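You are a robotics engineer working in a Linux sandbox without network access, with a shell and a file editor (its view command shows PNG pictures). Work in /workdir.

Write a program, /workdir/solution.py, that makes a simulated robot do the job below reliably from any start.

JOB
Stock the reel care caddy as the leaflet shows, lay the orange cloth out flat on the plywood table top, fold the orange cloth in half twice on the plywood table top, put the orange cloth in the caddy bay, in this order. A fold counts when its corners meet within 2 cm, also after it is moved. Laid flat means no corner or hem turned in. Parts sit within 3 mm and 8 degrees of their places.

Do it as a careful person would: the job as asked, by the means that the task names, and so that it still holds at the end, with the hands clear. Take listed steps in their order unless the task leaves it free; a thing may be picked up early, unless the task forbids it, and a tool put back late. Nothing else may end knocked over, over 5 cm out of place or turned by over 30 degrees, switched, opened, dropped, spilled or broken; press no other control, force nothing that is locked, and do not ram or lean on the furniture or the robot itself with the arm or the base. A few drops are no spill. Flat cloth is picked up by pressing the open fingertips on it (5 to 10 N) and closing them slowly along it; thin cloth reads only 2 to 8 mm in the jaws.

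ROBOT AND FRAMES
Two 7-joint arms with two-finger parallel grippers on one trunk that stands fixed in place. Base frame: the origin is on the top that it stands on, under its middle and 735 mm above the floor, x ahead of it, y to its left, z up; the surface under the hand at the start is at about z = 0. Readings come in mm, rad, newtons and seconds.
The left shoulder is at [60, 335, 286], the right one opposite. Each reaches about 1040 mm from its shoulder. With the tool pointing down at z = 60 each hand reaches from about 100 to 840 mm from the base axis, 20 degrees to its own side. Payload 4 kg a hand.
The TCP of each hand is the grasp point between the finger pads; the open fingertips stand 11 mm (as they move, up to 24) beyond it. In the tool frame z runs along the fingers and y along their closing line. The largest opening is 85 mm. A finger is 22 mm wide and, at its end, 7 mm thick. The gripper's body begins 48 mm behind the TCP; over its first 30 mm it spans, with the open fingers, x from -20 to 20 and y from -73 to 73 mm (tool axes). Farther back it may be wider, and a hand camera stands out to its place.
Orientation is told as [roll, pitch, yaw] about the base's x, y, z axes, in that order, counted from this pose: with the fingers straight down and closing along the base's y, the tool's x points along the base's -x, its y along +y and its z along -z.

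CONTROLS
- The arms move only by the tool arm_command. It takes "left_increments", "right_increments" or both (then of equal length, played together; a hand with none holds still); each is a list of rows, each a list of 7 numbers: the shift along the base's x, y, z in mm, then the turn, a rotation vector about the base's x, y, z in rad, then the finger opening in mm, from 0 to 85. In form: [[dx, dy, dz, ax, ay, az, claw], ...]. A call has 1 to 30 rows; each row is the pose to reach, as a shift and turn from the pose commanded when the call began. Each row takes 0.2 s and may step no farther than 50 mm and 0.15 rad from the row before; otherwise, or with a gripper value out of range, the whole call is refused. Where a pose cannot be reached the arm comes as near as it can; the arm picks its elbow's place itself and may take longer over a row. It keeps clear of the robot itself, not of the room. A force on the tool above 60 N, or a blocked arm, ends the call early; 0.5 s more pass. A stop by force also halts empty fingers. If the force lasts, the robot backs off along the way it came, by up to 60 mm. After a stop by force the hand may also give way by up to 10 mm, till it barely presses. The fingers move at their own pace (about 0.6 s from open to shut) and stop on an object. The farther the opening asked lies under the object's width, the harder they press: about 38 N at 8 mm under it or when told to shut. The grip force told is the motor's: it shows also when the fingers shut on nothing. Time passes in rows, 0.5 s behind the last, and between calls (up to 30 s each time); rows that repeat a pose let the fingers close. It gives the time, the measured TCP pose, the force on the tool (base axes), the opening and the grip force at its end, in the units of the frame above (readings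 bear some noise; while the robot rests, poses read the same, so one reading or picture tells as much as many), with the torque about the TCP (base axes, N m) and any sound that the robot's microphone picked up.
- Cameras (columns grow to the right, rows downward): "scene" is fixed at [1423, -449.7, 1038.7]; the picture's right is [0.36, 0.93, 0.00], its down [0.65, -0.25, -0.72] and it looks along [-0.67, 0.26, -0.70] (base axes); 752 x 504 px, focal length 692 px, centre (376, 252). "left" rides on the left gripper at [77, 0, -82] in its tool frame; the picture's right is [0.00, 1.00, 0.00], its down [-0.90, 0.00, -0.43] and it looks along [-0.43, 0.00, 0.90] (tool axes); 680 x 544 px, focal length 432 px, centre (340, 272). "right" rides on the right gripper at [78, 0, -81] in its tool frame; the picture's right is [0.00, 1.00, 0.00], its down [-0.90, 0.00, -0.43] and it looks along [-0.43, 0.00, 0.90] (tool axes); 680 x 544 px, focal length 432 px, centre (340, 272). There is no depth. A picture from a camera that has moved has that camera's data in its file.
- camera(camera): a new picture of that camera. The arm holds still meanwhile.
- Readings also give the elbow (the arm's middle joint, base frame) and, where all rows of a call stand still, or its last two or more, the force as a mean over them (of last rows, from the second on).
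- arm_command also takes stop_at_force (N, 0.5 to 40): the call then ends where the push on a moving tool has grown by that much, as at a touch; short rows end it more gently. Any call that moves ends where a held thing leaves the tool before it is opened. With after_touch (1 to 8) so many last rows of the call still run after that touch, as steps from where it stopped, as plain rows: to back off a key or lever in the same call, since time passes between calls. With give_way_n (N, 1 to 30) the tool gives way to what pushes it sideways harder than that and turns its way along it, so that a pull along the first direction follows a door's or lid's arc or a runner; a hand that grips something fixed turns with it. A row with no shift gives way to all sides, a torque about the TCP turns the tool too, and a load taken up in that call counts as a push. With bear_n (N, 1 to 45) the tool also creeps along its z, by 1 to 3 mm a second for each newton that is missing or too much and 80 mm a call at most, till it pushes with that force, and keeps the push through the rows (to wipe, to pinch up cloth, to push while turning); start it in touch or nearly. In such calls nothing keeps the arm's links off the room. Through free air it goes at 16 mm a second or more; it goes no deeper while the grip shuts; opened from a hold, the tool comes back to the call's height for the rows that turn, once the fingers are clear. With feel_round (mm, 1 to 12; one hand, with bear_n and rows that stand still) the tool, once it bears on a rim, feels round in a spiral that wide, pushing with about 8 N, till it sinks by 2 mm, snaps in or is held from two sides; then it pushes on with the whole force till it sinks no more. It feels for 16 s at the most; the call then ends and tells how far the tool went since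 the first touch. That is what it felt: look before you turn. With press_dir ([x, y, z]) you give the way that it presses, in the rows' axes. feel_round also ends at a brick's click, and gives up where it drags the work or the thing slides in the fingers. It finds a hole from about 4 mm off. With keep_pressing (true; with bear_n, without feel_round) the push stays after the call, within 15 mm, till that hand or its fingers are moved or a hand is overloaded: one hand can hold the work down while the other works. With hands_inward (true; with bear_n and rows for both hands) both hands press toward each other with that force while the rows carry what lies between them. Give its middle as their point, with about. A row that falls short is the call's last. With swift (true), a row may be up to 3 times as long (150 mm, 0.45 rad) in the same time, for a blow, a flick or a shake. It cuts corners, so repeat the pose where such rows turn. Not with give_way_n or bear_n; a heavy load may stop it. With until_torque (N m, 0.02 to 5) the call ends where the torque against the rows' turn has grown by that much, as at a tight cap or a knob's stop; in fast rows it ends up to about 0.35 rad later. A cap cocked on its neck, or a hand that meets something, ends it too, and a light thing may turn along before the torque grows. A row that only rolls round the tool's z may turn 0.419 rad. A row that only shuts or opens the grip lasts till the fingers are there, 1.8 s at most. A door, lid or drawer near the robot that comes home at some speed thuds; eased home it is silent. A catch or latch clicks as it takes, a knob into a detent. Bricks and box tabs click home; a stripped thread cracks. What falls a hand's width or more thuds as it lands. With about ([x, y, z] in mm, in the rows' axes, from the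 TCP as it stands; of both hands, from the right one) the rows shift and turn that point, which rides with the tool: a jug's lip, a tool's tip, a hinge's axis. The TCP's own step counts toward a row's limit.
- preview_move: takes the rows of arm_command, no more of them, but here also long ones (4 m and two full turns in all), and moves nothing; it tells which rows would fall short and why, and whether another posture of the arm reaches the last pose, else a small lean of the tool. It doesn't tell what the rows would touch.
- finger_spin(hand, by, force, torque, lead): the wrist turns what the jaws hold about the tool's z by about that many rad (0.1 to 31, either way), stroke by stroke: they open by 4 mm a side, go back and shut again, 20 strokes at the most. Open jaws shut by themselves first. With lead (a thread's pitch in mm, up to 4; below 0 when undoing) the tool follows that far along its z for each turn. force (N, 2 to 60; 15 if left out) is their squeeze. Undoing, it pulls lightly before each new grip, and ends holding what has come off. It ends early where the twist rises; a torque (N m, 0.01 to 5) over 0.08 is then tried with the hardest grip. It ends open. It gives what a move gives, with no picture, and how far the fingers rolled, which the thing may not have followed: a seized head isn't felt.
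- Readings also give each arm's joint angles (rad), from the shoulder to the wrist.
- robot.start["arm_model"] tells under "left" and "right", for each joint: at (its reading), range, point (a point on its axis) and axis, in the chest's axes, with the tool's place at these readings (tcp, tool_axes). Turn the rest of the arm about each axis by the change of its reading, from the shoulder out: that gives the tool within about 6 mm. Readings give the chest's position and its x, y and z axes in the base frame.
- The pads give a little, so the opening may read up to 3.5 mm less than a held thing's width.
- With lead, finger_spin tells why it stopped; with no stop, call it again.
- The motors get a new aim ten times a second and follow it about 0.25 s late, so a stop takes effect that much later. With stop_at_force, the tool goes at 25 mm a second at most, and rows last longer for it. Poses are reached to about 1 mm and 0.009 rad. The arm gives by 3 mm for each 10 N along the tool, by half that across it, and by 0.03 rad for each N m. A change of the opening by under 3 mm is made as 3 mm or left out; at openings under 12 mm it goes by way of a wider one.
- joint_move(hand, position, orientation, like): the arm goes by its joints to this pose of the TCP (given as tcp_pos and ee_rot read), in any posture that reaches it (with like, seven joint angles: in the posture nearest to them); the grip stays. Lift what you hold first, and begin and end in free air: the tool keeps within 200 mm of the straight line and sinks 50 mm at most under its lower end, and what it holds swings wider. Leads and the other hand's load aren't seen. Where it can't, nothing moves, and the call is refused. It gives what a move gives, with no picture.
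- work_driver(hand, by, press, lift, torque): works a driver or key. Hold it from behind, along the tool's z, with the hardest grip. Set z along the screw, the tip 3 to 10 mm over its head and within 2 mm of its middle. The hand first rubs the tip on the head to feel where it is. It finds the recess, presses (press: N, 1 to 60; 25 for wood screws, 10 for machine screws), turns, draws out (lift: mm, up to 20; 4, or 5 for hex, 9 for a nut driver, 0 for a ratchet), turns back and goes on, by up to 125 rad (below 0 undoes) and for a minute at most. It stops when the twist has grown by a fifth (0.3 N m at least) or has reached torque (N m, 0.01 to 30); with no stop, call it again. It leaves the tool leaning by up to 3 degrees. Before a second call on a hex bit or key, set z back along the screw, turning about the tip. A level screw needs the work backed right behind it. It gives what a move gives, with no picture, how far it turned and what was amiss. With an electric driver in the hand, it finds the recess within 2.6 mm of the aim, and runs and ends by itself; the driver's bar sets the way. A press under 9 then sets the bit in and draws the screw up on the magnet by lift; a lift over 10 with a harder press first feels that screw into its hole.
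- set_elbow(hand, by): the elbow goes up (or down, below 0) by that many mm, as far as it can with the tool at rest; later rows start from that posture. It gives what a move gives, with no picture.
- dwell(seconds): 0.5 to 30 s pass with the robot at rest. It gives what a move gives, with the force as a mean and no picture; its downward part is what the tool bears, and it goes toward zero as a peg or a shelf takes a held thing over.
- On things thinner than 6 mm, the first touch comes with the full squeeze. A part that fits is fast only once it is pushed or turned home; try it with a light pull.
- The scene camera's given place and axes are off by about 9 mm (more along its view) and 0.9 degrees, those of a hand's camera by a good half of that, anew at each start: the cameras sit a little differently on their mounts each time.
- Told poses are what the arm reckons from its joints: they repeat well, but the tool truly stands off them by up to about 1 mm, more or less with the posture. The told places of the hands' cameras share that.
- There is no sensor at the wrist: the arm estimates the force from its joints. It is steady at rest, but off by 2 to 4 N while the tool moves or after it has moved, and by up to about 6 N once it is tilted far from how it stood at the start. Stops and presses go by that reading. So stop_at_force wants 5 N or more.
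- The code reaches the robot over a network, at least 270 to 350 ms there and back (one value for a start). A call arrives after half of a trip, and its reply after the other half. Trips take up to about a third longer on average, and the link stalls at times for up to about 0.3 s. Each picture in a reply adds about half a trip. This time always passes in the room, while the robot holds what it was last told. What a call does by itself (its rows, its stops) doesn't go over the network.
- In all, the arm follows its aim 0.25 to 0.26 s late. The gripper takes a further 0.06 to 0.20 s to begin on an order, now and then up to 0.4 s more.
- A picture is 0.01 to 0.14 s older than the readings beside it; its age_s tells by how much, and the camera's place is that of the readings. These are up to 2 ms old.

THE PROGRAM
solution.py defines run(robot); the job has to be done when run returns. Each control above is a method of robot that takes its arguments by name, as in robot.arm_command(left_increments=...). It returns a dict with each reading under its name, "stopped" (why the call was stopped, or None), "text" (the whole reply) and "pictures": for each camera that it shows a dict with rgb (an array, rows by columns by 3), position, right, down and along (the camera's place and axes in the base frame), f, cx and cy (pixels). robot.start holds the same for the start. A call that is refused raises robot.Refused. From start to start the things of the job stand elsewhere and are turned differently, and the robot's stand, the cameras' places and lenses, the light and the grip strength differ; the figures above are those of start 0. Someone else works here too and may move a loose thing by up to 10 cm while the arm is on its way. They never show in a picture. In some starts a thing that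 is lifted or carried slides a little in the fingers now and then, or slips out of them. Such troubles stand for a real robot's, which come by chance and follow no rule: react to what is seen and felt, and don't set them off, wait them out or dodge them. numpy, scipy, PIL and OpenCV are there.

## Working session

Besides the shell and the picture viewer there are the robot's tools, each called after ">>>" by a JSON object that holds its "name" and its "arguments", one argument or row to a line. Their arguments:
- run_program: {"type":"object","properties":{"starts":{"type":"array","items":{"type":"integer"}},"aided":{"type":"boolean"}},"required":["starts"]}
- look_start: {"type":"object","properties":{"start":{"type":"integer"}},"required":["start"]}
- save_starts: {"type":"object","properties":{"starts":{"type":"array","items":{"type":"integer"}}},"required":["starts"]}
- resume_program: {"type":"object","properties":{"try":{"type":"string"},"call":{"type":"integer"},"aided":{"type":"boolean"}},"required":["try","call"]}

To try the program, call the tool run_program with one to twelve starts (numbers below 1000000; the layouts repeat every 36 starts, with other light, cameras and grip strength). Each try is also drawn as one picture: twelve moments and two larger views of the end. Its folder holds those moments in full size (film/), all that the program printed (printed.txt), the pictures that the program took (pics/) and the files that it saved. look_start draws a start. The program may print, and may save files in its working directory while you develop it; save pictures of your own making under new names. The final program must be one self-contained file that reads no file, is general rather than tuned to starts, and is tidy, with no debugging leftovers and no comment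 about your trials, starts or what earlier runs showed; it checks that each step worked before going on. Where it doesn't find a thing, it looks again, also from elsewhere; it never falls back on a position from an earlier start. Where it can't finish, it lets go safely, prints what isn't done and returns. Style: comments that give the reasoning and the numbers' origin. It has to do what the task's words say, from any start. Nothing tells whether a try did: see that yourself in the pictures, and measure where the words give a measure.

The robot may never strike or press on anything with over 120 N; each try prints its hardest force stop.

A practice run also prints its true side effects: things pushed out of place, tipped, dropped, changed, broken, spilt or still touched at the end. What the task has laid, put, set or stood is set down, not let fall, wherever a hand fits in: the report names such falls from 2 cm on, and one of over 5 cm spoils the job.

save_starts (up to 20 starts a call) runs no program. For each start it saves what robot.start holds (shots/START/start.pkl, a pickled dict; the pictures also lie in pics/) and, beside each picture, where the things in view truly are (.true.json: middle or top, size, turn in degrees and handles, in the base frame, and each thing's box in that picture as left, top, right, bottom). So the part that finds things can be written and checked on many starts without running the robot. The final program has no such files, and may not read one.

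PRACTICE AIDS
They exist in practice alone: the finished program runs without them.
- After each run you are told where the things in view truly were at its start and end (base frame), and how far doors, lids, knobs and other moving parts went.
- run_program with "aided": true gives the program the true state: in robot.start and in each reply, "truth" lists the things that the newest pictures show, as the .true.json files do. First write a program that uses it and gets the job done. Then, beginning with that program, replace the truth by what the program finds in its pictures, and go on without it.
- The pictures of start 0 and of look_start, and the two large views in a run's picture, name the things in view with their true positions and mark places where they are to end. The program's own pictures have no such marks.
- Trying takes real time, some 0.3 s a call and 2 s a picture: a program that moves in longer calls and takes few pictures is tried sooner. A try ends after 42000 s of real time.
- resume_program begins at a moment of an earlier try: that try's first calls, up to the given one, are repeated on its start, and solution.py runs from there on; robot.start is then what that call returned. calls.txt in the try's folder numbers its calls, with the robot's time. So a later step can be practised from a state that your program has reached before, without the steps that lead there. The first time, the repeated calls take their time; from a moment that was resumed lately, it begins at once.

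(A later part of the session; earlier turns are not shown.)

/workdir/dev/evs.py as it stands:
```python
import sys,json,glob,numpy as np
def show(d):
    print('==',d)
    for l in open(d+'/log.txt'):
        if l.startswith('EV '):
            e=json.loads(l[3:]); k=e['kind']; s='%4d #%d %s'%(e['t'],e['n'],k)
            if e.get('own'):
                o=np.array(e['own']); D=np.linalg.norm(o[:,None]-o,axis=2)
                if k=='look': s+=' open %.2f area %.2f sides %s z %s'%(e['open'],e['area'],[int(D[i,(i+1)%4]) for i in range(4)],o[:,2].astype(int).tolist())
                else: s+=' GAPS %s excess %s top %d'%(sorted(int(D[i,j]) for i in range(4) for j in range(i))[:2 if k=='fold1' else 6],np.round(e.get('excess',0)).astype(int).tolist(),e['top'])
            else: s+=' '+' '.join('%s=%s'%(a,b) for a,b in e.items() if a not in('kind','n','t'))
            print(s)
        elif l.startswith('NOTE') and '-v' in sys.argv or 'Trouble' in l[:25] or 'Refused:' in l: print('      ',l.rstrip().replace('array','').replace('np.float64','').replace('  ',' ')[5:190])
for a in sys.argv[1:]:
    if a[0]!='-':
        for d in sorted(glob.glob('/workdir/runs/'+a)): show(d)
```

>>> {"name": "run_program", "arguments": {
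  "starts": [0,1,2,3,4,5,6,7,15,24,31,33],
  "aided": true
}}

```text
start 0: the program ran to its end; ended at 345 s after 119 calls; force stops 0; side effects: none; picture: runs/033_start0/film.png
truly, at the start (base frame, mm): grease jar middle [515.0, -77.0, 32.0], turned 42.0 degrees; polish jar middle [375.0, -77.0, 36.0], turned -42.0 degrees; cleaner bottle middle [445.0, -80.0, 52.0], turned 0.0 degrees; reel oil bottle middle [540.0, 8.0, 49.0], turned 57.0 degrees; swab tube middle [413.0, 6.0, 49.0], turned -19.0 degrees; wax stick middle [350.0, 3.0, 40.0], turned -57.0 degrees; graphite tube middle [477.0, 10.0, 46.0], turned 19.0 degrees; orange cloth middle [895.0, 69.0, 21.0], its own corners [[830.0, -16.0, 7.0], [904.0, 41.0, 1.0], [997.0, -5.0, 10.0], [840.0, 196.0, 1.0]], 29% lying open; plywood table top top [445.0, -2.0, 0.0], turned 0.0 degrees; caddy bay top [445.0, -28.0, 8.0], turned 0.0 degrees; caddy leaflet middle [418.0, 261.0, 133.0], turned 0.0 degrees; reel care caddy middle [445.0, -2.0, 14.0], turned 0.0 degrees
truly, at the end (base frame, mm): grease jar middle [515.0, -77.0, 32.0], turned 42.0 degrees; polish jar middle [375.0, -77.0, 36.0], turned -42.0 degrees; cleaner bottle middle [445.0, -80.0, 52.0], turned 0.0 degrees; reel oil bottle middle [540.0, 8.0, 49.0], turned 57.0 degrees; graphite tube middle [477.0, 10.0, 46.0], turned 19.0 degrees; orange cloth middle [702.0, -14.0, 18.0], its own corners [[709.0, 95.0, 1.0], [694.0, 56.0, 2.0], [780.0, 54.0, 6.0], [793.0, 23.0, 5.0]], 26% lying open; reel care caddy middle [445.0, -2.0, 14.0], turned 0.0 degrees; caddy leaflet middle [418.0, 261.0, 133.0], turned 0.0 degrees

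start 1: the program ran to its end; ended at 527 s after 181 calls; force stops 0; side effects: none; picture: runs/033_start1/film.png
truly, at the start (base frame, mm): grease jar middle [310.0, -206.0, 32.0], turned -3.0 degrees; polish jar middle [211.0, -107.0, 36.0], turned -87.0 degrees; cleaner bottle middle [258.0, -159.0, 52.0], turned -45.0 degrees; reel oil bottle middle [388.0, -164.0, 49.0], turned 12.0 degrees; swab tube middle [296.0, -76.0, 49.0], turned -64.0 degrees; wax stick middle [250.0, -33.0, 40.0], turned -102.0 degrees; graphite tube middle [344.0, -118.0, 46.0], turned -26.0 degrees; orange cloth middle [638.0, -416.0, 19.0], its own corners [[525.0, -418.0, 3.0], [619.0, -446.0, 1.0], [632.0, -518.0, 20.0], [703.0, -278.0, 1.0]], 30% lying open; plywood table top top [313.0, -104.0, 0.0], turned -45.0 degrees; caddy bay top [295.0, -122.0, 8.0], turned -45.0 degrees; caddy leaflet middle [479.0, 113.0, 133.0], turned -42.0 degrees; reel care caddy middle [313.0, -104.0, 14.0], turned -45.0 degrees
truly, at the end (base frame, mm): grease jar middle [310.0, -206.0, 32.0], turned -3.0 degrees; polish jar middle [211.0, -107.0, 36.0], turned -87.0 degrees; cleaner bottle middle [258.0, -159.0, 52.0], turned -45.0 degrees; reel oil bottle middle [388.0, -164.0, 49.0], turned 12.0 degrees; swab tube middle [296.0, -76.0, 49.0], turned -64.0 degrees; wax stick middle [250.0, -33.0, 40.0], turned -102.0 degrees; graphite tube middle [344.0, -118.0, 46.0], turned -26.0 degrees; orange cloth middle [606.0, -363.0, 2.0], its own corners [[569.0, -579.0, 3.0], [396.0, -329.0, 1.0], [642.0, -151.0, 11.0], [799.0, -395.0, 23.0]], 97% lying open; plywood table top top [313.0, -104.0, 0.0], turned -45.0 degrees; caddy bay top [295.0, -122.0, 8.0], turned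 -45.0 degrees

start 2: the program ran to its end; ended at 473 s after 162 calls; force stops 0; side effects: none; picture: runs/033_start2/film.png
truly, at the start (base frame, mm): grease jar middle [515.0, -77.0, 32.0], turned 42.0 degrees; polish jar middle [375.0, -77.0, 36.0], turned -42.0 degrees; cleaner bottle middle [445.0, -80.0, 52.0], turned 0.0 degrees; reel oil bottle middle [540.0, 8.0, 49.0], turned 57.0 degrees; swab tube middle [413.0, 6.0, 49.0], turned -19.0 degrees; wax stick middle [350.0, 3.0, 40.0], turned -57.0 degrees; graphite tube middle [477.0, 10.0, 46.0], turned 19.0 degrees; orange cloth middle [860.0, -2.0, 21.0], its own corners [[811.0, -85.0, 17.0], [878.0, -20.0, 1.0], [944.0, -46.0, 1.0], [778.0, 64.0, 1.0]], 25% lying open; plywood table top top [445.0, -2.0, 0.0], turned 0.0 degrees; caddy bay top [445.0, -28.0, 8.0], turned 0.0 degrees; caddy leaflet middle [477.0, 276.0, 133.0], turned 0.0 degrees; reel care caddy middle [445.0, -2.0, 14.0], turned 0.0 degrees
truly, at the end (base frame, mm): grease jar middle [515.0, -77.0, 32.0], turned 42.0 degrees; polish jar middle [375.0, -77.0, 36.0], turned -42.0 degrees; cleaner bottle middle [445.0, -80.0, 52.0], turned 0.0 degrees; reel oil bottle middle [540.0, 8.0, 49.0], turned 57.0 degrees; swab tube middle [413.0, 6.0, 49.0], turned -19.0 degrees; wax stick middle [350.0, 3.0, 40.0], turned -57.0 degrees; graphite tube middle [477.0, 10.0, 46.0], turned 19.0 degrees; orange cloth middle [717.0, -27.0, 3.0], its own corners [[834.0, -200.0, 2.0], [665.0, -156.0, 7.0], [606.0, 142.0, 19.0], [877.0, 103.0, 1.0]], 81% lying open; plywood table top top [445.0, -2.0, 0.0], turned 0.0 degrees; caddy bay top [445.0, -28.0, 8.0], turned 0.0 degrees; caddy leaflet middle [477.0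, 276.0, 133.0], turned 0.0 degrees

start 3: the program ran to its end; ended at 480 s after 156 calls; force stops 0; side effects: none; picture: runs/033_start3/film.png
truly, at the start (base frame, mm): grease jar middle [515.0, -77.0, 32.0], turned 42.0 degrees; polish jar middle [375.0, -77.0, 36.0], turned -42.0 degrees; cleaner bottle middle [445.0, -80.0, 52.0], turned 0.0 degrees; reel oil bottle middle [540.0, 8.0, 49.0], turned 57.0 degrees; swab tube middle [413.0, 6.0, 49.0], turned -19.0 degrees; wax stick middle [350.0, 3.0, 40.0], turned -57.0 degrees; graphite tube middle [477.0, 10.0, 46.0], turned 19.0 degrees; orange cloth middle [885.0, 43.0, 22.0], its own corners [[837.0, -48.0, 8.0], [886.0, 22.0, 1.0], [945.0, 14.0, 1.0], [793.0, 123.0, 1.0]], 24% lying open; plywood table top top [445.0, -2.0, 0.0], turned 0.0 degrees; caddy bay top [445.0, -28.0, 8.0], turned 0.0 degrees; caddy leaflet middle [464.0, 256.0, 133.0], turned 0.0 degrees; reel care caddy middle [445.0, -2.0, 14.0], turned 0.0 degrees
truly, at the end (base frame, mm): grease jar middle [515.0, -77.0, 32.0], turned 42.0 degrees; polish jar middle [375.0, -77.0, 36.0], turned -42.0 degrees; cleaner bottle middle [445.0, -80.0, 52.0], turned 0.0 degrees; reel oil bottle middle [540.0, 8.0, 49.0], turned 57.0 degrees; swab tube middle [413.0, 6.0, 49.0], turned -19.0 degrees; wax stick middle [350.0, 3.0, 40.0], turned -57.0 degrees; graphite tube middle [477.0, 10.0, 46.0], turned 19.0 degrees; orange cloth middle [788.0, -127.0, 6.0], its own corners [[901.0, -90.0, 2.0], [700.0, 59.0, 3.0], [606.0, -232.0, 1.0], [849.0, -254.0, 1.0]], 77% lying open; plywood table top top [445.0, -2.0, 0.0], turned 0.0 degrees; caddy bay top [445.0, -28.0, 8.0], turned 0.0 degrees; caddy leaflet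 middle [464.0, 256.0, 133.0], turned 0.0 degrees

start 4: the program ran to its end; ended at 365 s after 134 calls; force stops 0; side effects: none; picture: runs/033_start4/film.png
truly, at the start (base frame, mm): grease jar middle [515.0, -77.0, 32.0], turned 42.0 degrees; polish jar middle [375.0, -77.0, 36.0], turned -42.0 degrees; cleaner bottle middle [445.0, -80.0, 52.0], turned 0.0 degrees; reel oil bottle middle [540.0, 8.0, 49.0], turned 57.0 degrees; swab tube middle [413.0, 6.0, 49.0], turned -19.0 degrees; wax stick middle [350.0, 3.0, 40.0], turned -57.0 degrees; graphite tube middle [477.0, 10.0, 46.0], turned 19.0 degrees; orange cloth middle [906.0, 44.0, 20.0], its own corners [[852.0, -45.0, 8.0], [923.0, 16.0, 1.0], [984.0, -21.0, 1.0], [855.0, 149.0, 1.0]], 24% lying open; plywood table top top [445.0, -2.0, 0.0], turned 0.0 degrees; caddy bay top [445.0, -28.0, 8.0], turned 0.0 degrees; caddy leaflet middle [485.0, 263.0, 133.0], turned -4.0 degrees; reel care caddy middle [445.0, -2.0, 14.0], turned 0.0 degrees
truly, at the end (base frame, mm): grease jar middle [515.0, -77.0, 32.0], turned 42.0 degrees; polish jar middle [375.0, -77.0, 36.0], turned -42.0 degrees; cleaner bottle middle [445.0, -80.0, 52.0], turned 0.0 degrees; reel oil bottle middle [540.0, 8.0, 49.0], turned 57.0 degrees; swab tube middle [413.0, 6.0, 49.0], turned -19.0 degrees; wax stick middle [350.0, 3.0, 40.0], turned -57.0 degrees; graphite tube middle [477.0, 10.0, 46.0], turned 19.0 degrees; orange cloth middle [821.0, -118.0, 3.0], its own corners [[972.0, 38.0, 1.0], [669.0, 36.0, 2.0], [667.0, -277.0, 1.0], [964.0, -241.0, 5.0]], 94% lying open; plywood table top top [445.0, -2.0, 0.0], turned 0.0 degrees; caddy bay top [445.0, -28.0, 8.0], turned 0.0 degrees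; caddy leaflet middle [485.0, 263.0, 133.0], turned -4.0 degrees
  ~~~~~~~~~^^
  File "solution.py", line 2052, in look
    ol = _look(self, *a, **k); ev('look', area=ol.area / SIDE ** 2, quad=ol.quad()[:, :2], **cloth_now()); return ol
  File "solution.py", line 1714, in look
    raise Trouble("the cloth wasn't found")
<run_path>.Trouble: the cloth wasn't found

start 5: the program ran to its end; ended at 456 s after 155 calls; force stops 0; side effects: none; picture: runs/033_start5/film.png
truly, at the start (base frame, mm): grease jar middle [465.0, -77.0, 32.0], turned 42.0 degrees; polish jar middle [325.0, -77.0, 36.0], turned -42.0 degrees; cleaner bottle middle [395.0, -80.0, 52.0], turned 0.0 degrees; reel oil bottle middle [490.0, 8.0, 49.0], turned 57.0 degrees; swab tube middle [363.0, 6.0, 49.0], turned -19.0 degrees; wax stick middle [300.0, 3.0, 40.0], turned -57.0 degrees; graphite tube middle [427.0, 10.0, 46.0], turned 19.0 degrees; orange cloth middle [814.0, 4.0, 20.0], its own corners [[729.0, -65.0, 2.0], [802.0, -36.0, 1.0], [938.0, -69.0, 25.0], [774.0, 142.0, 1.0]], 33% lying open; plywood table top top [395.0, -2.0, 0.0], turned 0.0 degrees; caddy bay top [395.0, -28.0, 8.0], turned 0.0 degrees; caddy leaflet middle [419.0, 267.0, 133.0], turned 3.0 degrees; reel care caddy middle [395.0, -2.0, 14.0], turned 0.0 degrees
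truly, at the end (base frame, mm): grease jar middle [465.0, -77.0, 32.0], turned 42.0 degrees; polish jar middle [325.0, -77.0, 36.0], turned -42.0 degrees; cleaner bottle middle [395.0, -80.0, 52.0], turned 0.0 degrees; reel oil bottle middle [490.0, 8.0, 49.0], turned 57.0 degrees; swab tube middle [363.0, 6.0, 49.0], turned -19.0 degrees; wax stick middle [300.0, 3.0, 40.0], turned -57.0 degrees; graphite tube middle [427.0, 10.0, 46.0], turned 19.0 degrees; orange cloth middle [739.0, -162.0, 6.0], its own corners [[652.0, -75.0, 8.0], [581.0, -237.0, 1.0], [754.0, -292.0, 2.0], [917.0, -56.0, 1.0]], 73% lying open; plywood table top top [395.0, -2.0, 0.0], turned 0.0 degrees; caddy bay top [395.0, -28.0, 8.0], turned 0.0 degrees; caddy leaflet middle [419.0, 266.0, 133.0], turned 3.0 degrees

start 6: the program ran to its end; ended at 423 s after 140 calls; force stops 0; side effects: none; picture: runs/033_start6/film.png
truly, at the start (base frame, mm): grease jar middle [515.0, -77.0, 32.0], turned 42.0 degrees; polish jar middle [375.0, -77.0, 36.0], turned -42.0 degrees; cleaner bottle middle [445.0, -80.0, 52.0], turned 0.0 degrees; reel oil bottle middle [540.0, 8.0, 49.0], turned 57.0 degrees; swab tube middle [413.0, 6.0, 49.0], turned -19.0 degrees; wax stick middle [350.0, 3.0, 40.0], turned -57.0 degrees; graphite tube middle [477.0, 10.0, 46.0], turned 19.0 degrees; orange cloth middle [926.0, 34.0, 25.0], its own corners [[885.0, -52.0, 20.0], [950.0, -12.0, 3.0], [981.0, -16.0, 15.0], [807.0, 85.0, 1.0]], 24% lying open; plywood table top top [445.0, -2.0, 0.0], turned 0.0 degrees; caddy bay top [445.0, -28.0, 8.0], turned 0.0 degrees; caddy leaflet middle [471.0, 262.0, 133.0], turned -5.0 degrees; reel care caddy middle [445.0, -2.0, 14.0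], turned 0.0 degrees
truly, at the end (base frame, mm): grease jar middle [515.0, -77.0, 32.0], turned 42.0 degrees; polish jar middle [375.0, -77.0, 36.0], turned -42.0 degrees; cleaner bottle middle [445.0, -80.0, 52.0], turned 0.0 degrees; reel oil bottle middle [540.0, 8.0, 49.0], turned 57.0 degrees; swab tube middle [413.0, 6.0, 49.0], turned -19.0 degrees; wax stick middle [350.0, 3.0, 40.0], turned -57.0 degrees; graphite tube middle [477.0, 10.0, 46.0], turned 19.0 degrees; orange cloth middle [546.0, -268.0, 14.0], its own corners [[623.0, -355.0, 1.0], [541.0, -338.0, 14.0], [531.0, -252.0, 1.0], [541.0, -348.0, 1.0]], 25% lying open; plywood table top top [445.0, -2.0, 0.0], turned 0.0 degrees; caddy bay top [445.0, -28.0, 8.0], turned 0.0 degrees; reel care caddy middle [445.0, -2.0, 14.0], turned 0.0 degrees; caddy leaflet middle [471.0, 262.0, 133.0], turned -5.0 degrees

start 7: the program ran to its end; ended at 491 s after 179 calls; force stops 0; side effects: none; picture: runs/033_start7/film.png
truly, at the start (base frame, mm): grease jar middle [515.0, -77.0, 32.0], turned 42.0 degrees; polish jar middle [375.0, -77.0, 36.0], turned -42.0 degrees; cleaner bottle middle [445.0, -80.0, 52.0], turned 0.0 degrees; reel oil bottle middle [540.0, 8.0, 49.0], turned 57.0 degrees; swab tube middle [413.0, 6.0, 49.0], turned -19.0 degrees; wax stick middle [350.0, 3.0, 40.0], turned -57.0 degrees; graphite tube middle [477.0, 10.0, 46.0], turned 19.0 degrees; orange cloth middle [891.0, -31.0, 21.0], its own corners [[849.0, -123.0, 8.0], [891.0, -68.0, 1.0], [979.0, -51.0, 28.0], [795.0, 62.0, 1.0]], 30% lying open; plywood table top top [445.0, -2.0, 0.0], turned 0.0 degrees; caddy bay top [445.0, -28.0, 8.0], turned 0.0 degrees; caddy leaflet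 middle [413.0, 271.0, 133.0], turned -2.0 degrees; reel care caddy middle [445.0, -2.0, 14.0], turned 0.0 degrees
truly, at the end (base frame, mm): grease jar middle [515.0, -77.0, 32.0], turned 42.0 degrees; polish jar middle [375.0, -77.0, 36.0], turned -42.0 degrees; cleaner bottle middle [445.0, -80.0, 52.0], turned 0.0 degrees; reel oil bottle middle [540.0, 8.0, 49.0], turned 57.0 degrees; swab tube middle [413.0, 6.0, 49.0], turned -19.0 degrees; wax stick middle [350.0, 3.0, 40.0], turned -57.0 degrees; graphite tube middle [477.0, 10.0, 46.0], turned 19.0 degrees; orange cloth middle [719.0, -44.0, 4.0], its own corners [[795.0, -184.0, 3.0], [784.0, -190.0, 37.0], [787.0, 114.0, 6.0], [773.0, 96.0, 1.0]], 48% lying open; plywood table top top [445.0, -2.0, 0.0], turned 0.0 degrees; caddy bay top [445.0, -28.0, 8.0], turned 0.0 degrees; caddy leaflet middle [414.0, 272.0, 133.0], turned -3.0 degrees

start 15: the program ran to its end; ended at 438 s after 166 calls; force stops 0; side effects: none; picture: runs/033_start15/film.png
truly, at the start (base frame, mm): grease jar middle [310.0, -206.0, 32.0], turned -3.0 degrees; polish jar middle [211.0, -107.0, 36.0], turned -87.0 degrees; cleaner bottle middle [258.0, -159.0, 52.0], turned -45.0 degrees; reel oil bottle middle [388.0, -164.0, 49.0], turned 12.0 degrees; swab tube middle [296.0, -76.0, 49.0], turned -64.0 degrees; wax stick middle [250.0, -33.0, 40.0], turned -102.0 degrees; graphite tube middle [344.0, -118.0, 46.0], turned -26.0 degrees; orange cloth middle [617.0, -402.0, 21.0], its own corners [[527.0, -444.0, 5.0], [609.0, -433.0, 1.0], [697.0, -499.0, 40.0], [618.0, -274.0, 1.0]], 30% lying open; plywood table top top [313.0, -104.0, 0.0], turned -45.0 degrees; caddy bay top [295.0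, -122.0, 8.0], turned -45.0 degrees; caddy leaflet middle [472.0, 108.0, 133.0], turned -42.0 degrees; reel care caddy middle [313.0, -104.0, 14.0], turned -45.0 degrees
truly, at the end (base frame, mm): grease jar middle [310.0, -206.0, 32.0], turned -3.0 degrees; polish jar middle [211.0, -107.0, 36.0], turned -87.0 degrees; cleaner bottle middle [258.0, -159.0, 52.0], turned -45.0 degrees; reel oil bottle middle [388.0, -164.0, 49.0], turned 12.0 degrees; swab tube middle [296.0, -76.0, 49.0], turned -64.0 degrees; wax stick middle [250.0, -33.0, 40.0], turned -102.0 degrees; graphite tube middle [344.0, -118.0, 46.0], turned -26.0 degrees; orange cloth middle [618.0, -319.0, 3.0], its own corners [[419.0, -230.0, 1.0], [559.0, -494.0, 24.0], [819.0, -403.0, 1.0], [692.0, -137.0, 20.0]], 93% lying open; plywood table top top [313.0, -104.0, 0.0], turned -45.0 degrees; caddy bay top [295.0, -122.0, 8.0], turned -45.0 degrees

start 24: the program ran to its end; ended at 465 s after 157 calls; force stops 0; side effects: none; picture: runs/033_start24/film.png
truly, at the start (base frame, mm): grease jar middle [465.0, -77.0, 32.0], turned 42.0 degrees; polish jar middle [325.0, -77.0, 36.0], turned -42.0 degrees; cleaner bottle middle [395.0, -80.0, 52.0], turned 0.0 degrees; reel oil bottle middle [490.0, 8.0, 49.0], turned 57.0 degrees; swab tube middle [363.0, 6.0, 49.0], turned -19.0 degrees; wax stick middle [300.0, 3.0, 40.0], turned -57.0 degrees; graphite tube middle [427.0, 10.0, 46.0], turned 19.0 degrees; orange cloth middle [845.0, 69.0, 23.0], its own corners [[796.0, -14.0, 8.0], [857.0, 46.0, 1.0], [923.0, 28.0, 1.0], [770.0, 147.0, 1.0]], 23% lying open; plywood table top top [395.0, -2.0, 0.0], turned 0.0 degrees; caddy bay top [395.0, -28.0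, 8.0], turned 0.0 degrees; caddy leaflet middle [401.0, 266.0, 133.0], turned 0.0 degrees; reel care caddy middle [395.0, -2.0, 14.0], turned 0.0 degrees
truly, at the end (base frame, mm): grease jar middle [465.0, -77.0, 32.0], turned 42.0 degrees; polish jar middle [325.0, -77.0, 36.0], turned -42.0 degrees; cleaner bottle middle [395.0, -80.0, 52.0], turned 0.0 degrees; reel oil bottle middle [490.0, 8.0, 49.0], turned 57.0 degrees; swab tube middle [363.0, 6.0, 49.0], turned -19.0 degrees; wax stick middle [300.0, 3.0, 40.0], turned -57.0 degrees; graphite tube middle [427.0, 10.0, 46.0], turned 19.0 degrees; orange cloth middle [737.0, -150.0, 5.0], its own corners [[738.0, -310.0, 2.0], [868.0, -36.0, 3.0], [638.0, 5.0, 1.0], [583.0, -234.0, 2.0]], 76% lying open; plywood table top top [395.0, -2.0, 0.0], turned 0.0 degrees; caddy bay top [395.0, -28.0, 8.0], turned 0.0 degrees; caddy leaflet middle [401.0, 271.0, 133.0], turned 0.0 degrees

start 31: the program ran to its end; ended at 292 s after 133 calls; force stops 0; side effects: none; picture: runs/033_start31/film.png
truly, at the start (base frame, mm): grease jar middle [274.0, -312.0, 32.0], turned -3.0 degrees; polish jar middle [175.0, -214.0, 36.0], turned -87.0 degrees; cleaner bottle middle [223.0, -265.0, 52.0], turned -45.0 degrees; reel oil bottle middle [352.0, -270.0, 49.0], turned 12.0 degrees; swab tube middle [261.0, -182.0, 49.0], turned -64.0 degrees; wax stick middle [214.0, -139.0, 40.0], turned -102.0 degrees; graphite tube middle [309.0, -224.0, 46.0], turned -26.0 degrees; orange cloth middle [617.0, -481.0, 22.0], its own corners [[520.0, -480.0, 7.0], [599.0, -493.0, 1.0], [615.0, -552.0, 10.0], [647.0, -352.0, 1.0]], 26% lying open; plywood table top top [278.0, -210.0, 0.0],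 turned -45.0 degrees; caddy bay top [260.0, -228.0, 8.0], turned -45.0 degrees; caddy leaflet middle [469.0, -18.0, 133.0], turned -40.0 degrees; reel care caddy middle [278.0, -210.0, 14.0], turned -45.0 degrees
truly, at the end (base frame, mm): grease jar middle [274.0, -312.0, 32.0], turned -3.0 degrees; polish jar middle [175.0, -214.0, 36.0], turned -87.0 degrees; cleaner bottle middle [223.0, -265.0, 52.0], turned -45.0 degrees; reel oil bottle middle [352.0, -270.0, 49.0], turned 12.0 degrees; swab tube middle [261.0, -182.0, 49.0], turned -64.0 degrees; wax stick middle [214.0, -139.0, 40.0], turned -102.0 degrees; graphite tube middle [309.0, -224.0, 46.0], turned -26.0 degrees; orange cloth middle [574.0, -417.0, 4.0], its own corners [[539.0, -208.0, 6.0], [772.0, -374.0, 1.0], [599.0, -637.0, 1.0], [368.0, -435.0, 6.0]], 88% lying open; plywood table top top [278.0, -210.0, 0.0], turned -45.0 degrees; caddy bay top [260.0, -228.0, 8.0], turned -45.0 degrees; caddy leaflet middle [469.0, -18.0, 133.0], turned -40.0 degrees; reel care caddy middle [278.0, -210.0, 14.0], turned -45.0 degrees
= self.look()
  File "solution.py", line 2052, in look
    ol = _look(self, *a, **k); ev('look', area=ol.area / SIDE ** 2, quad=ol.quad()[:, :2], **cloth_now()); return ol
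  File "solution.py", line 1714, in look
    raise Trouble("the cloth wasn't found")
<run_path>.Trouble: the cloth wasn't found

start 33: the program ran to its end; ended at 130 s after 47 calls; force stops 0; side effects: none; picture: runs/033_start33/film.png
truly, at the start (base frame, mm): grease jar middle [274.0, -312.0, 32.0], turned -3.0 degrees; polish jar middle [175.0, -214.0, 36.0], turned -87.0 degrees; cleaner bottle middle [223.0, -265.0, 52.0], turned -45.0 degrees; reel oil bottle middle [352.0, -270.0, 49.0], turned 12.0 degrees; swab tube middle [261.0, -182.0, 49.0], turned -64.0 degrees; wax stick middle [214.0, -139.0, 40.0], turned -102.0 degrees; graphite tube middle [309.0, -224.0, 46.0], turned -26.0 degrees; orange cloth middle [649.0, -482.0, 20.0], its own corners [[540.0, -499.0, 15.0], [634.0, -507.0, 1.0], [687.0, -574.0, 44.0], [696.0, -367.0, 1.0]], 31% lying open; plywood table top top [278.0, -210.0, 0.0], turned -45.0 degrees; caddy leaflet middle [479.0, -28.0, 133.0], turned -45.0 degrees; reel care caddy middle [278.0, -210.0, 14.0], turned -45.0 degrees
truly, at the end (base frame, mm): grease jar middle [274.0, -312.0, 32.0], turned -3.0 degrees; polish jar middle [175.0, -214.0, 36.0], turned -87.0 degrees; cleaner bottle middle [223.0, -265.0, 52.0], turned -45.0 degrees; reel oil bottle middle [352.0, -270.0, 49.0], turned 12.0 degrees; swab tube middle [261.0, -182.0, 49.0], turned -64.0 degrees; wax stick middle [214.0, -139.0, 40.0], turned -102.0 degrees; graphite tube middle [309.0, -224.0, 46.0], turned -26.0 degrees; orange cloth middle [625.0, -361.0, 4.0], its own corners [[555.0, -209.0, 4.0], [523.0, -478.0, 5.0], [780.0, -450.0, 21.0], [539.0, -428.0, 1.0]], 50% lying open; plywood table top top [278.0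, -210.0, 0.0], turned -45.0 degrees; caddy bay top [260.0, -228.0, 8.0], turned -45.0 degrees
= self.look()
  File "solution.py", line 2052, in look
    ol = _look(self, *a, **k); ev('look', area=ol.area / SIDE ** 2, quad=ol.quad()[:, :2], **cloth_now()); return ol
  File "solution.py", line 1714, in look
    raise Trouble("the cloth wasn't found")
<run_path>.Trouble: the cloth wasn't found
```

```bash
cd /workdir; python3 dev/evs.py '033_*'
```

```text
== /workdir/runs/033_start0
  17 #3 cycle offset=28 first=40.0
  22 #5 look open 0.29 area 0.27 sides [93, 104, 255, 212] z [7, 1, 10, 1]
  22 #5 tidied says=False truly=False
  22 #5 spread flip=-6 offset=28
  69 #22 look open 0.55 area 0.54 sides [86, 191, 312, 285] z [15, 7, 1, 5]
  69 #22 tidied says=False truly=False
  69 #22 spread flip=-6 offset=28
 118 #39 look open 0.94 area 0.96 sides [307, 306, 309, 296] z [1, 6, 1, 2]
 136 #47 tidied says=True truly=False
 136 #47 flat 
 161 #56 hang GAPS [10, 55, 295, 298, 302, 306] excess 0 top 182
 178 #62 look open 0.51 area 0.51 sides [312, 27, 316, 12] z [1, 1, 1, 6]
 178 #62 fold1 GAPS [12, 27] excess [2, -1, 11, 1, 2] top 23
 178 #62 cycle offset=28 first=40.0
 183 #66 look open 0.51 area 0.51 sides [312, 27, 316, 12] z [1, 1, 1, 6]
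 183 #66 tidied says=False truly=False
 183 #66 spread flip=-6 offset=28
 231 #83 look open 0.96 area 0.96 sides [305, 298, 306, 305] z [2, 3, 1, 2]
 231 #83 flat 
 257 #91 hang GAPS [12, 51, 280, 284, 287, 293] excess 0 top 187
 274 #97 look open 0.49 area 0.50 sides [294, 44, 313, 19] z [1, 1, 1, 2]
 274 #97 fold1 GAPS [19, 44] excess [0, -8, 8, 6, 0] top 31
 300 #105 hang GAPS [9, 27, 67, 69, 75, 76] excess 0 top 181
 316 #111 look open 0.28 area 0.27 sides [30, 63, 20, 65] z [1, 1, 1, 4]
 316 #111 fold2 GAPS [20, 30, 45, 63, 65, 84] excess [-9, -8, 49, 15, 1] top 42
 333 #115 hang GAPS [39, 51, 58, 79, 89, 127] excess 0 top 168
 344 #119 look open 0.26 area 0.26 sides [41, 86, 33, 110] z [1, 2, 6, 5]
 344 #119 T1 GAPS [33, 41, 82, 86, 104, 110] excess [15, -10, 20, 8, -23] top 58
== /workdir/runs/033_start1
  18 #3 cycle offset=54 first=40.0
  21 #5 look open 0.30 area 0.28 sides [98, 75, 251, 226] z [3, 1, 20, 1]
  21 #5 tidied says=False truly=False
  21 #5 spread flip=-6 offset=54
  73 #22 look open 0.51 area 0.49 sides [130, 186, 298, 244] z [1, 10, 1, 1]
  73 #22 tidied says=False truly=False
  73 #22 spread flip=-6 offset=54
 125 #38 look open 0.61 area 0.62 sides [151, 111, 256, 249] z [6, 1, 1, 1]
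 125 #38 tidied says=False truly=False
 125 #38 spread flip=-6 offset=54
 178 #56 look open 0.71 area 0.72 sides [218, 176, 206, 256] z [1, 1, 8, 1]
 178 #56 tidied says=False truly=False
 178 #56 spread flip=-6 offset=54
 225 #71 look open 0.39 area 0.39 sides [252, 87, 50, 228] z [1, 5, 15, 10]
 225 #71 tidied says=False truly=False
 225 #71 spread flip=-6 offset=54
 281 #89 look open 0.44 area 0.43 sides [253, 182, 59, 248] z [13, 1, 34, 3]
 281 #89 tidied says=False truly=False
 281 #89 spread flip=-6 offset=54
 331 #105 look open 0.50 area 0.51 sides [287, 280, 116, 267] z [1, 1, 1, 1]
 331 #105 tidied says=False truly=False
 331 #105 spread flip=-6 offset=54
 382 #122 look open 0.80 area 0.82 sides [218, 218, 272, 299] z [1, 1, 4, 22]
 382 #122 tidied says=False truly=False
 382 #122 spread flip=-6 offset=54
 430 #138 look open 0.94 area 0.97 sides [299, 297, 293, 283] z [5, 4, 12, 3]
 486 #163 look open 0.97 area 1.00 sides [307, 304, 286, 295] z [3, 1, 11, 23]
 515 #175 look open 0.97 area 1.01 sides [304, 303, 290, 295] z [3, 1, 11, 23]
 519 #177 tidied says=False truly=False
 526 #181 look open 0.97 area 1.00 sides [304, 303, 290, 295] z [3, 1, 11, 23]
== /workdir/runs/033_start15
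  18 #3 cycle offset=28 first=40.0
  21 #5 look open 0.30 area 0.30 sides [82, 116, 241, 192] z [5, 1, 40, 1]
  21 #5 tidied says=False truly=False
  21 #5 spread flip=-6 offset=28
  69 #20 look open 0.75 area 0.76 sides [165, 299, 312, 241] z [1, 9, 1, 4]
  69 #20 tidied says=False truly=False
  69 #20 spread flip=-6 offset=28
 120 #39 look open 0.94 area 0.96 sides [310, 303, 286, 270] z [1, 9, 1, 1]
 179 #64 look open 0.93 area 0.95 sides [289, 309, 277, 260] z [3, 9, 1, 1]
 187 #68 tidied says=False truly=False
 193 #72 look open 0.93 area 0.96 sides [289, 309, 277, 260] z [3, 9, 1, 1]
 193 #72 spread flip=6.0 offset=28
 236 #87 look open 0.77 area 0.79 sides [236, 219, 306, 181] z [2, 4, 3, 1]
 236 #87 tidied says=False truly=False
 236 #87 spread flip=-6 offset=28
 287 #105 look open 0.99 area 1.01 sides [311, 312, 289, 283] z [7, 1, 2, 1]
 321 #122 look open 0.99 area 1.01 sides [311, 312, 287, 283] z [7, 1, 2, 1]
 326 #125 tidied says=False truly=False
 332 #129 look open 0.99 area 1.01 sides [311, 312, 287, 283] z [7, 1, 2, 1]
 332 #129 spread flip=6.0 offset=28
 375 #144 look open 0.77 area 0.77 sides [287, 239, 294, 195] z [4, 1, 3, 20]
 375 #144 tidied says=False truly=False
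 375 #144 spread flip=-6 offset=28
 388 #149 look open 0.77 area 0.77 sides [287, 239, 294, 195] z [4, 1, 3, 20]
 388 #149 tidied says=False truly=False
 388 #149 spread flip=-6 offset=28
 438 #166 look open 0.93 area 0.95 sides [299, 276, 295, 289] z [1, 24, 1, 20]
== /workdir/runs/033_start2
  17 #3 cycle offset=28 first=70.0
  21 #5 look open 0.25 area 0.22 sides [94, 70, 199, 153] z [17, 1, 1, 1]
  21 #5 tidied says=False truly=False
  21 #5 spread flip=-6 offset=28
  86 #29 look open 0.47 area 0.47 sides [92, 221, 271, 196] z [8, 4, 1, 12]
  86 #29 tidied says=False truly=False
  86 #29 spread flip=-6 offset=28
 133 #44 look open 0.76 area 0.78 sides [231, 299, 289, 233] z [16, 18, 1, 7]
 133 #44 tidied says=False truly=False
 133 #44 spread flip=-6 offset=28
 185 #61 look open 0.69 area 0.69 sides [233, 309, 211, 218] z [1, 6, 3, 2]
 185 #61 tidied says=False truly=False
 185 #61 spread flip=-6 offset=28
 235 #78 look open 0.96 area 0.99 sides [293, 306, 302, 308] z [1, 5, 4, 15]
 235 #78 flat 
 259 #87 hang GAPS [36, 60, 276, 289, 291, 297] excess 0 top 189
 276 #93 look open 0.48 area 0.49 sides [30, 304, 41, 292] z [1, 6, 1, 1]
 276 #93 fold1 GAPS [30, 41] excess [1, 2, 15, -15, -4] top 40
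 276 #93 cycle offset=28 first=70.0
 278 #95 look open 0.48 area 0.49 sides [30, 304, 41, 292] z [1, 6, 1, 1]
 278 #95 tidied says=False truly=False
 278 #95 spread flip=-6 offset=28
 324 #110 look open 0.48 area 0.48 sides [133, 298, 58, 195] z [7, 5, 1, 1]
 324 #110 tidied says=False truly=False
 324 #110 spread flip=-6 offset=28
 372 #127 look open 0.61 area 0.61 sides [43, 297, 220, 237] z [6, 3, 3, 1]
 372 #127 tidied says=False truly=False
 372 #127 spread flip=-6 offset=28
 425 #145 look open 0.74 area 0.76 sides [154, 297, 233, 240] z [1, 8, 6, 2]
 425 #145 tidied says=False truly=False
 425 #145 spread flip=-6 offset=28
 472 #162 look open 0.81 area 0.83 sides [174, 304, 274, 306] z [2, 7, 19, 1]
== /workdir/runs/033_start24
  17 #3 cycle offset=54 first=40.0
  21 #5 look open 0.23 area 0.22 sides [85, 68, 193, 163] z [8, 1, 1, 1]
  21 #5 tidied says=False truly=False
  21 #5 spread flip=-6 offset=54
  70 #22 look open 0.40 area 0.39 sides [79, 207, 284, 209] z [30, 1, 2, 39]
  70 #22 tidied says=False truly=False
  70 #22 spread flip=-6 offset=54
 117 #38 look open 0.34 area 0.33 sides [124, 290, 206, 67] z [2, 14, 1, 3]
 117 #38 tidied says=False truly=False
 117 #38 spread flip=-6 offset=54
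 173 #60 look open 0.35 area 0.34 sides [114, 297, 243, 96] z [1, 26, 2, 2]
 173 #60 tidied says=False truly=False
 173 #60 spread flip=-6 offset=54
 220 #76 look open 0.34 area 0.34 sides [92, 292, 253, 77] z [1, 28, 6, 1]
 220 #76 tidied says=False truly=False
 220 #76 spread flip=-6 offset=54
 266 #91 look open 0.42 area 0.42 sides [219, 266, 222, 204] z [2, 1, 20, 1]
 266 #91 tidied says=False truly=False
 266 #91 spread flip=-6 offset=54
 315 #107 look open 0.63 area 0.64 sides [160, 63, 286, 245] z [2, 1, 1, 13]
 315 #107 tidied says=False truly=False
 315 #107 spread flip=-6 offset=54
 370 #124 look open 0.65 area 0.67 sides [199, 193, 239, 259] z [7, 3, 1, 3]
 370 #124 tidied says=False truly=False
 370 #124 spread flip=-6 offset=54
 416 #141 look open 0.74 area 0.76 sides [204, 258, 188, 275] z [1, 3, 1, 5]
 416 #141 tidied says=False truly=False
 416 #141 spread flip=-6 offset=54
 465 #157 look open 0.76 area 0.77 sides [303, 233, 245, 172] z [2, 3, 1, 2]
== /workdir/runs/033_start3
  17 #3 cycle offset=54 first=70.0
  21 #5 look open 0.24 area 0.23 sides [85, 59, 187, 176] z [8, 1, 1, 1]
  21 #5 tidied says=False truly=False
  21 #5 spread flip=-6 offset=54
  73 #24 look open 0.59 area 0.60 sides [107, 222, 305, 198] z [1, 2, 1, 1]
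  73 #24 tidied says=False truly=False
  73 #24 spread flip=-6 offset=54
 118 #39 look open 0.78 area 0.79 sides [251, 308, 247, 167] z [4, 8, 1, 1]
 118 #39 tidied says=False truly=False
 118 #39 spread flip=-6 offset=54
 170 #57 look open 0.81 area 0.83 sides [267, 306, 233, 197] z [1, 1, 1, 1]
 170 #57 tidied says=False truly=False
 170 #57 spread flip=-6 offset=54
 220 #75 look open 0.32 area 0.32 sides [76, 188, 232, 61] z [1, 13, 3, 11]
 220 #75 tidied says=False truly=False
 220 #75 spread flip=-6 offset=54
 273 #93 look open 0.37 area 0.34 sides [192, 183, 138, 164] z [28, 1, 1, 1]
 273 #93 tidied says=False truly=False
 273 #93 spread flip=-6 offset=54
 347 #111 look open 0.39 area 0.38 sides [69, 143, 172, 178] z [1, 1, 1, 1]
 347 #111 tidied says=False truly=False
 347 #111 spread flip=-6 offset=54
 377 #121 look open 0.39 area 0.39 sides [75, 147, 175, 171] z [1, 1, 1, 1]
 377 #121 tidied says=False truly=False
 377 #121 spread flip=-6 offset=54
 428 #139 look open 0.59 area 0.60 sides [217, 282, 145, 135] z [1, 1, 1, 1]
 428 #139 tidied says=False truly=False
 428 #139 spread flip=-6 offset=54
 479 #156 look open 0.77 area 0.80 sides [250, 305, 243, 172] z [2, 3, 1, 1]
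== /workdir/runs/033_start31
  18 #3 cycle offset=28 first=70.0
  21 #5 look open 0.26 area 0.25 sides [80, 61, 202, 180] z [7, 1, 10, 1]
  21 #5 tidied says=False truly=False
  21 #5 spread flip=-6 offset=28
  76 #25 look open 0.89 area 0.91 sides [298, 314, 288, 272] z [1, 1, 1, 13]
 149 #59 look open 0.93 area 0.94 sides [300, 316, 300, 283] z [1, 1, 1, 5]
 179 #73 look open 0.93 area 0.94 sides [300, 316, 300, 283] z [1, 1, 1, 5]
 183 #75 tidied says=False truly=False
 189 #79 look open 0.93 area 0.94 sides [300, 316, 300, 283] z [1, 1, 1, 5]
 189 #79 spread flip=6.0 offset=28
 203 #84 look open 0.93 area 0.94 sides [300, 316, 300, 283] z [1, 1, 1, 5]
 232 #99 look open 0.93 area 0.94 sides [300, 316, 300, 283] z [1, 1, 1, 5]
 245 #106 look open 0.93 area 0.94 sides [300, 316, 300, 283] z [1, 1, 1, 5]
 249 #108 tidied says=False truly=False
 255 #112 look open 0.93 area 0.94 sides [300, 316, 300, 283] z [1, 1, 1, 5]
 255 #112 spread flip=6.0 offset=28
       se Trouble("the cloth wasn't found")
       path>.Trouble: the cloth wasn't found
== /workdir/runs/033_start33
  18 #3 cycle offset=54 first=70.0
  21 #5 look open 0.31 area 0.30 sides [95, 95, 211, 204] z [15, 1, 44, 1]
  21 #5 tidied says=False truly=False
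  21 #5 spread flip=-6 offset=54
  59 #16 look open 0.26 area 0.27 sides [149, 64, 98, 119] z [6, 13, 50, 1]
  59 #16 tidied says=False truly=False
  59 #16 spread flip=-6 offset=54
       se Trouble("the cloth wasn't found")
       path>.Trouble: the cloth wasn't found
== /workdir/runs/033_start4
  17 #3 cycle offset=28 first=40.0
  22 #5 look open 0.24 area 0.24 sides [93, 71, 213, 194] z [8, 1, 1, 1]
  22 #5 tidied says=False truly=False
  22 #5 spread flip=-6 offset=28
  86 #27 look open 0.38 area 0.38 sides [96, 131, 161, 239] z [7, 6, 7, 2]
  86 #27 tidied says=False truly=False
  86 #27 spread flip=-6 offset=28
 141 #44 look open 0.54 area 0.53 sides [217, 188, 223, 187] z [8, 9, 9, 2]
 141 #44 tidied says=False truly=False
 141 #44 spread flip=-6 offset=28
 190 #60 look open 0.67 area 0.69 sides [230, 315, 218, 185] z [3, 3, 1, 1]
 190 #60 tidied says=False truly=False
 190 #60 spread flip=-6 offset=28
 243 #80 look open 0.95 area 0.98 sides [294, 314, 305, 286] z [1, 2, 1, 6]
 310 #106 look open 0.97 area 0.99 sides [304, 311, 308, 285] z [1, 2, 1, 5]
       se Trouble("the cloth wasn't found")
       path>.Trouble: the cloth wasn't found
== /workdir/runs/033_start5
  18 #3 cycle offset=54 first=40.0
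  22 #5 look open 0.33 area 0.32 sides [78, 141, 268, 211] z [2, 1, 25, 1]
  22 #5 tidied says=False truly=False
  22 #5 spread flip=-6 offset=54
  71 #23 look open 0.48 area 0.46 sides [108, 192, 303, 259] z [6, 13, 1, 1]
  71 #23 tidied says=False truly=False
  71 #23 spread flip=-6 offset=54
 120 #40 look open 0.75 area 0.74 sides [273, 285, 275, 187] z [7, 21, 1, 1]
 120 #40 tidied says=False truly=False
 120 #40 spread flip=-6 offset=54
 172 #58 look open 0.75 area 0.75 sides [240, 259, 239, 175] z [10, 1, 1, 3]
 172 #58 tidied says=False truly=False
 172 #58 spread flip=-6 offset=54
 222 #73 look open 0.76 area 0.77 sides [276, 289, 214, 208] z [3, 22, 1, 1]
 222 #73 tidied says=False truly=False
 222 #73 spread flip=-6 offset=54
 250 #83 look open 0.78 area 0.79 sides [273, 293, 219, 201] z [3, 21, 1, 1]
 250 #83 tidied says=False truly=False
 250 #83 spread flip=-6 offset=54
 301 #101 look open 0.80 area 0.83 sides [290, 283, 243, 212] z [4, 20, 1, 2]
 301 #101 tidied says=False truly=False
 301 #101 spread flip=-6 offset=54
 351 #119 look open 0.80 area 0.83 sides [285, 278, 224, 234] z [6, 1, 1, 3]
 351 #119 tidied says=False truly=False
 351 #119 spread flip=-6 offset=54
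 402 #137 look open 0.75 area 0.77 sides [271, 249, 220, 244] z [12, 1, 1, 4]
 402 #137 tidied says=False truly=False
 402 #137 spread flip=-6 offset=54
 455 #155 look open 0.73 area 0.74 sides [177, 181, 286, 265] z [8, 1, 2, 1]
== /workdir/runs/033_start6
  18 #3 cycle offset=28 first=70.0
  22 #5 look open 0.24 area 0.23 sides [78, 33, 201, 158] z [20, 3, 15, 1]
  22 #5 tidied says=False truly=False
  22 #5 spread flip=-6 offset=28
  74 #22 look open 0.63 area 0.64 sides [140, 270, 291, 250] z [9, 10, 1, 1]
  74 #22 tidied says=False truly=False
  74 #22 spread flip=-6 offset=28
 123 #39 look open 0.88 area 0.90 sides [299, 310, 310, 256] z [25, 11, 5, 1]
 123 #39 tidied says=False truly=False
 123 #39 spread flip=-6 offset=28
 175 #56 look open 0.96 area 1.00 sides [307, 314, 310, 297] z [11, 10, 1, 1]
 175 #56 flat 
 198 #64 hang GAPS [39, 56, 288, 307, 314, 336] excess 0 top 181
 214 #70 look open 0.52 area 0.52 sides [311, 29, 314, 43] z [9, 13, 3, 1]
 214 #70 fold1 GAPS [29, 43] excess [9, 9, 29, -15, -3] top 28
 241 #80 hang GAPS [33, 33, 36, 38, 45, 55] excess 0 top 185
 255 #84 look open 0.25 area 0.25 sides [51, 34, 38, 48] z [1, 20, 2, 1]
 255 #84 fold2 GAPS [20, 34, 38, 48, 51, 65] excess [-11, 0, 18, 0, -7] top 45
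 279 #93 look open 0.27 area 0.25 sides [51, 33, 37, 47] z [1, 23, 6, 1]
 279 #93 notchH GAPS [23, 33, 37, 47, 51, 64] excess [-3, 3, 12, -1, -6] top 36
 294 #97 hang GAPS [17, 52, 58, 59, 80, 81] excess 0 top 190
 310 #103 look open 0.27 area 0.27 sides [30, 49, 42, 17] z [1, 17, 6, 1]
 310 #103 T1 GAPS [17, 30, 34, 42, 44, 49] excess [-1, 15, 28, -10, -5] top 37
 332 #112 look open 0.26 area 0.27 sides [30, 50, 40, 15] z [1, 18, 8, 1]
 332 #112 notch GAPS [15, 30, 35, 40, 42, 50] excess [-1, 16, 26, -11, -6] top 37
 353 #117 hang GAPS [9, 46, 50, 72, 81, 82] excess 0 top 182
 370 #123 look open 0.28 area 0.28 sides [62, 70, 43, 9] z [1, 17, 8, 1]
 370 #123 T2 GAPS [9, 35, 43, 62, 68, 70] excess [0, 9, 21, 7, -4] top 32
 395 #132 look open 0.27 area 0.27 sides [59, 69, 42, 6] z [2, 18, 16, 4]
 395 #132 gatherH GAPS [6, 39, 42, 59, 62, 69] excess [4, 6, 15, 9, -8] top 32
 410 #136 hang GAPS [94, 95, 134, 167, 172, 183] excess 0 top 185
 422 #140 look open 0.25 area 0.25 sides [84, 87, 96, 82] z [1, 14, 1, 1]
 422 #140 T1 GAPS [16, 82, 84, 87, 96, 138] excess [-13, -17, 30, 16, -5] top 54
== /workdir/runs/033_start7
  17 #3 cycle offset=54 first=70.0
  21 #5 look open 0.30 area 0.28 sides [69, 93, 217, 192] z [8, 1, 28, 1]
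  21 #5 tidied says=False truly=False
  21 #5 spread flip=-6 offset=54
  76 #23 look open 0.53 area 0.53 sides [129, 188, 275, 223] z [1, 1, 1, 1]
  76 #23 tidied says=False truly=False
  76 #23 spread flip=-6 offset=54
 123 #40 look open 0.68 area 0.68 sides [159, 255, 218, 169] z [1, 19, 1, 2]
 123 #40 tidied says=False truly=False
 123 #40 spread flip=-6 offset=54
 175 #58 look open 0.74 area 0.76 sides [226, 292, 204, 234] z [4, 27, 1, 1]
 175 #58 tidied says=False truly=False
 175 #58 spread flip=-6 offset=54
 204 #70 look open 0.75 area 0.77 sides [228, 291, 207, 235] z [6, 29, 2, 1]
 204 #70 tidied says=False truly=False
 204 #70 spread flip=-6 offset=54
 253 #87 look open 0.88 area 0.90 sides [267, 286, 292, 295] z [2, 26, 7, 16]
 253 #87 tidied says=False truly=False
 253 #87 spread flip=-6 offset=54
 308 #107 look open 0.90 area 0.93 sides [296, 263, 266, 300] z [2, 29, 1, 16]
 308 #107 tidied says=False truly=False
 308 #107 spread flip=-6 offset=54
 362 #126 look open 0.97 area 1.00 sides [305, 293, 292, 300] z [2, 25, 9, 15]
 427 #154 look open 0.99 area 1.01 sides [309, 302, 302, 311] z [1, 22, 8, 12]
 444 #162 tidied says=True truly=False
 444 #162 flat 
 470 #171 hang GAPS [25, 36, 284, 285, 289, 293] excess 0 top 196
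 487 #177 look open 0.48 area 0.49 sides [36, 305, 23, 280] z [3, 37, 6, 1]
 487 #177 fold1 GAPS [23, 36] excess [4, 2, 4, -16, -5] top 37
 487 #177 cycle offset=54 first=70.0
 490 #179 look open 0.48 area 0.49 sides [36, 305, 23, 280] z [3, 37, 6, 1]
```

```bash
cd /workdir; ls runs | tail -14; grep -n -E 'NOTE|STOP|REFUSED|TXT' runs/033_start33/log.txt | cut -c1-330 | head -40; echo; tail -22 runs/033_start33/log.txt | cut -c1-260
```

```text
031_start24
032_start24
033_start0
033_start1
033_start15
033_start2
033_start24
033_start3
033_start31
033_start33
033_start4
033_start5
033_start6
033_start7
10:NOTE drag right [ 579.44 -465.11   22.92   -1.31    0.      0.     40.  ] Lane(middle=array([ 650., -330.,    0.]), heading=np.float64(-0.7853981633974483), trail=array([-0.71, -0.71,  0.  ]))
25:NOTE spread -1.0 [(array([ 628., -336.]), -29), (array([ 540., -515.]), -48)] Lane(middle=array([ 650., -310.,    0.]), heading=np.float64(-0.7853981633974483), trail=array([-0.71, -0.71,  0.  ])) over 0.0
32:  #23 84s/775r  {'stop_at_force': 6} | l [ 652.3 -263.1  362.5] F[-1 -5 -1] w3.1 g26 q3,5,6,7 [-0.1  0.1  1.   0.2] ez555 | r [ 506.6 -583.7  361.5] F[2 4 0] w2.7 g4 q3,5,6,7 [ 0.4 -0.2  1.6 -0.7] ez652 STOP: stopped in row 6 (right hand): the force on the tool changed by as much as was asked; the commanded pose now l
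33:NOTE stretch 338 4.5
34:  #24 89s/879r   | l [ 291.2 -419.8  357.1] F[ 1 -2 -1] w2.1 g23 q3,5,6,7 [ 0.2  0.2  0.9 -1.5] ez595 | r [ 504.8 -695.9  361.3] F[-2  3 -2] w2.1 g34 q3,5,6,7 [ 0.1 -0.2  1.9  0.5] ez596 TXT: left hand out of reach, approached as far as the arm can: row 24 (row 24: the arm would meet the other arm; short by 9.0 mm and 0.052 r

  #40 123s/1226r   | l [379.7 400.  449.1] F[-1 -1  0] w85.3 g0 q3,5,6,7 [ 0.3 -0.   1.7  0.2] ez706 | r [ 524.1 -368.   493.6] F[ 0  0 -1] w85.3 g0 q3,5,6,7 [ 0.1 -0.   1.4  0. ] ez705
  #41 picture right
  #42 125s/1235r   | l [379.9 399.8 450.4] F[ 0  0 -1] w85.3 g0 q3,5,6,7 [ 0.3 -0.   1.7  0.2] ez706 | r [ 524.8 -367.2  494.2] F[ 1  0 -1] w85.3 g0 q3,5,6,7 [ 0.1 -0.   1.4  0. ] ez705
  #43 picture right
  #44 128s/1246r   | l [380.  399.9 450.5] F[ 0 -1 -1] w85.3 g0 q3,5,6,7 [ 0.3 -0.   1.7  0.2] ez706 | r [ 523.6 -367.6  494.6] F[3 2 0] w85.3 g0 q3,5,6,7 [ 0.1 -0.   1.4  0. ] ez705
  #45 picture right
  #46 130s/1255r   | l [379.9 400.1 449.3] F[-1  0 -1] w85.3 g0 q3,5,6,7 [ 0.3 -0.   1.7  0.2] ez706 | r [ 524.8 -367.5  494.3] F[1 2 0] w85.3 g0 q3,5,6,7 [ 0.1 -0.   1.4  0. ] ez705
  #47 picture right
Traceback (most recent call last):
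  File "solution.py", line 2004, in run
    try: (dev_run if 'dev_run' in globals() else _run)(PROXY)
         ~~~~~~~~~~~~~~~~~~~~~~~~~~~~~~~~~~~~~~~~~~~~~^^^^^^^
  File "solution.py", line 2134, in dev_run
    ev('cycle', offset=V['offset'], first=V['first']); ol = F.flatten(); ev('flat')
                                                            ~~~~~~~~~^^
  File "solution.py", line 1947, in flatten
    outline = self.look()
  File "solution.py", line 2052, in look
    ol = _look(self, *a, **k); ev('look', area=ol.area / SIDE ** 2, quad=ol.quad()[:, :2], **cloth_now()); return ol
  File "solution.py", line 1714, in look
    raise Trouble("the cloth wasn't found")
<run_path>.Trouble: the cloth wasn't found
```

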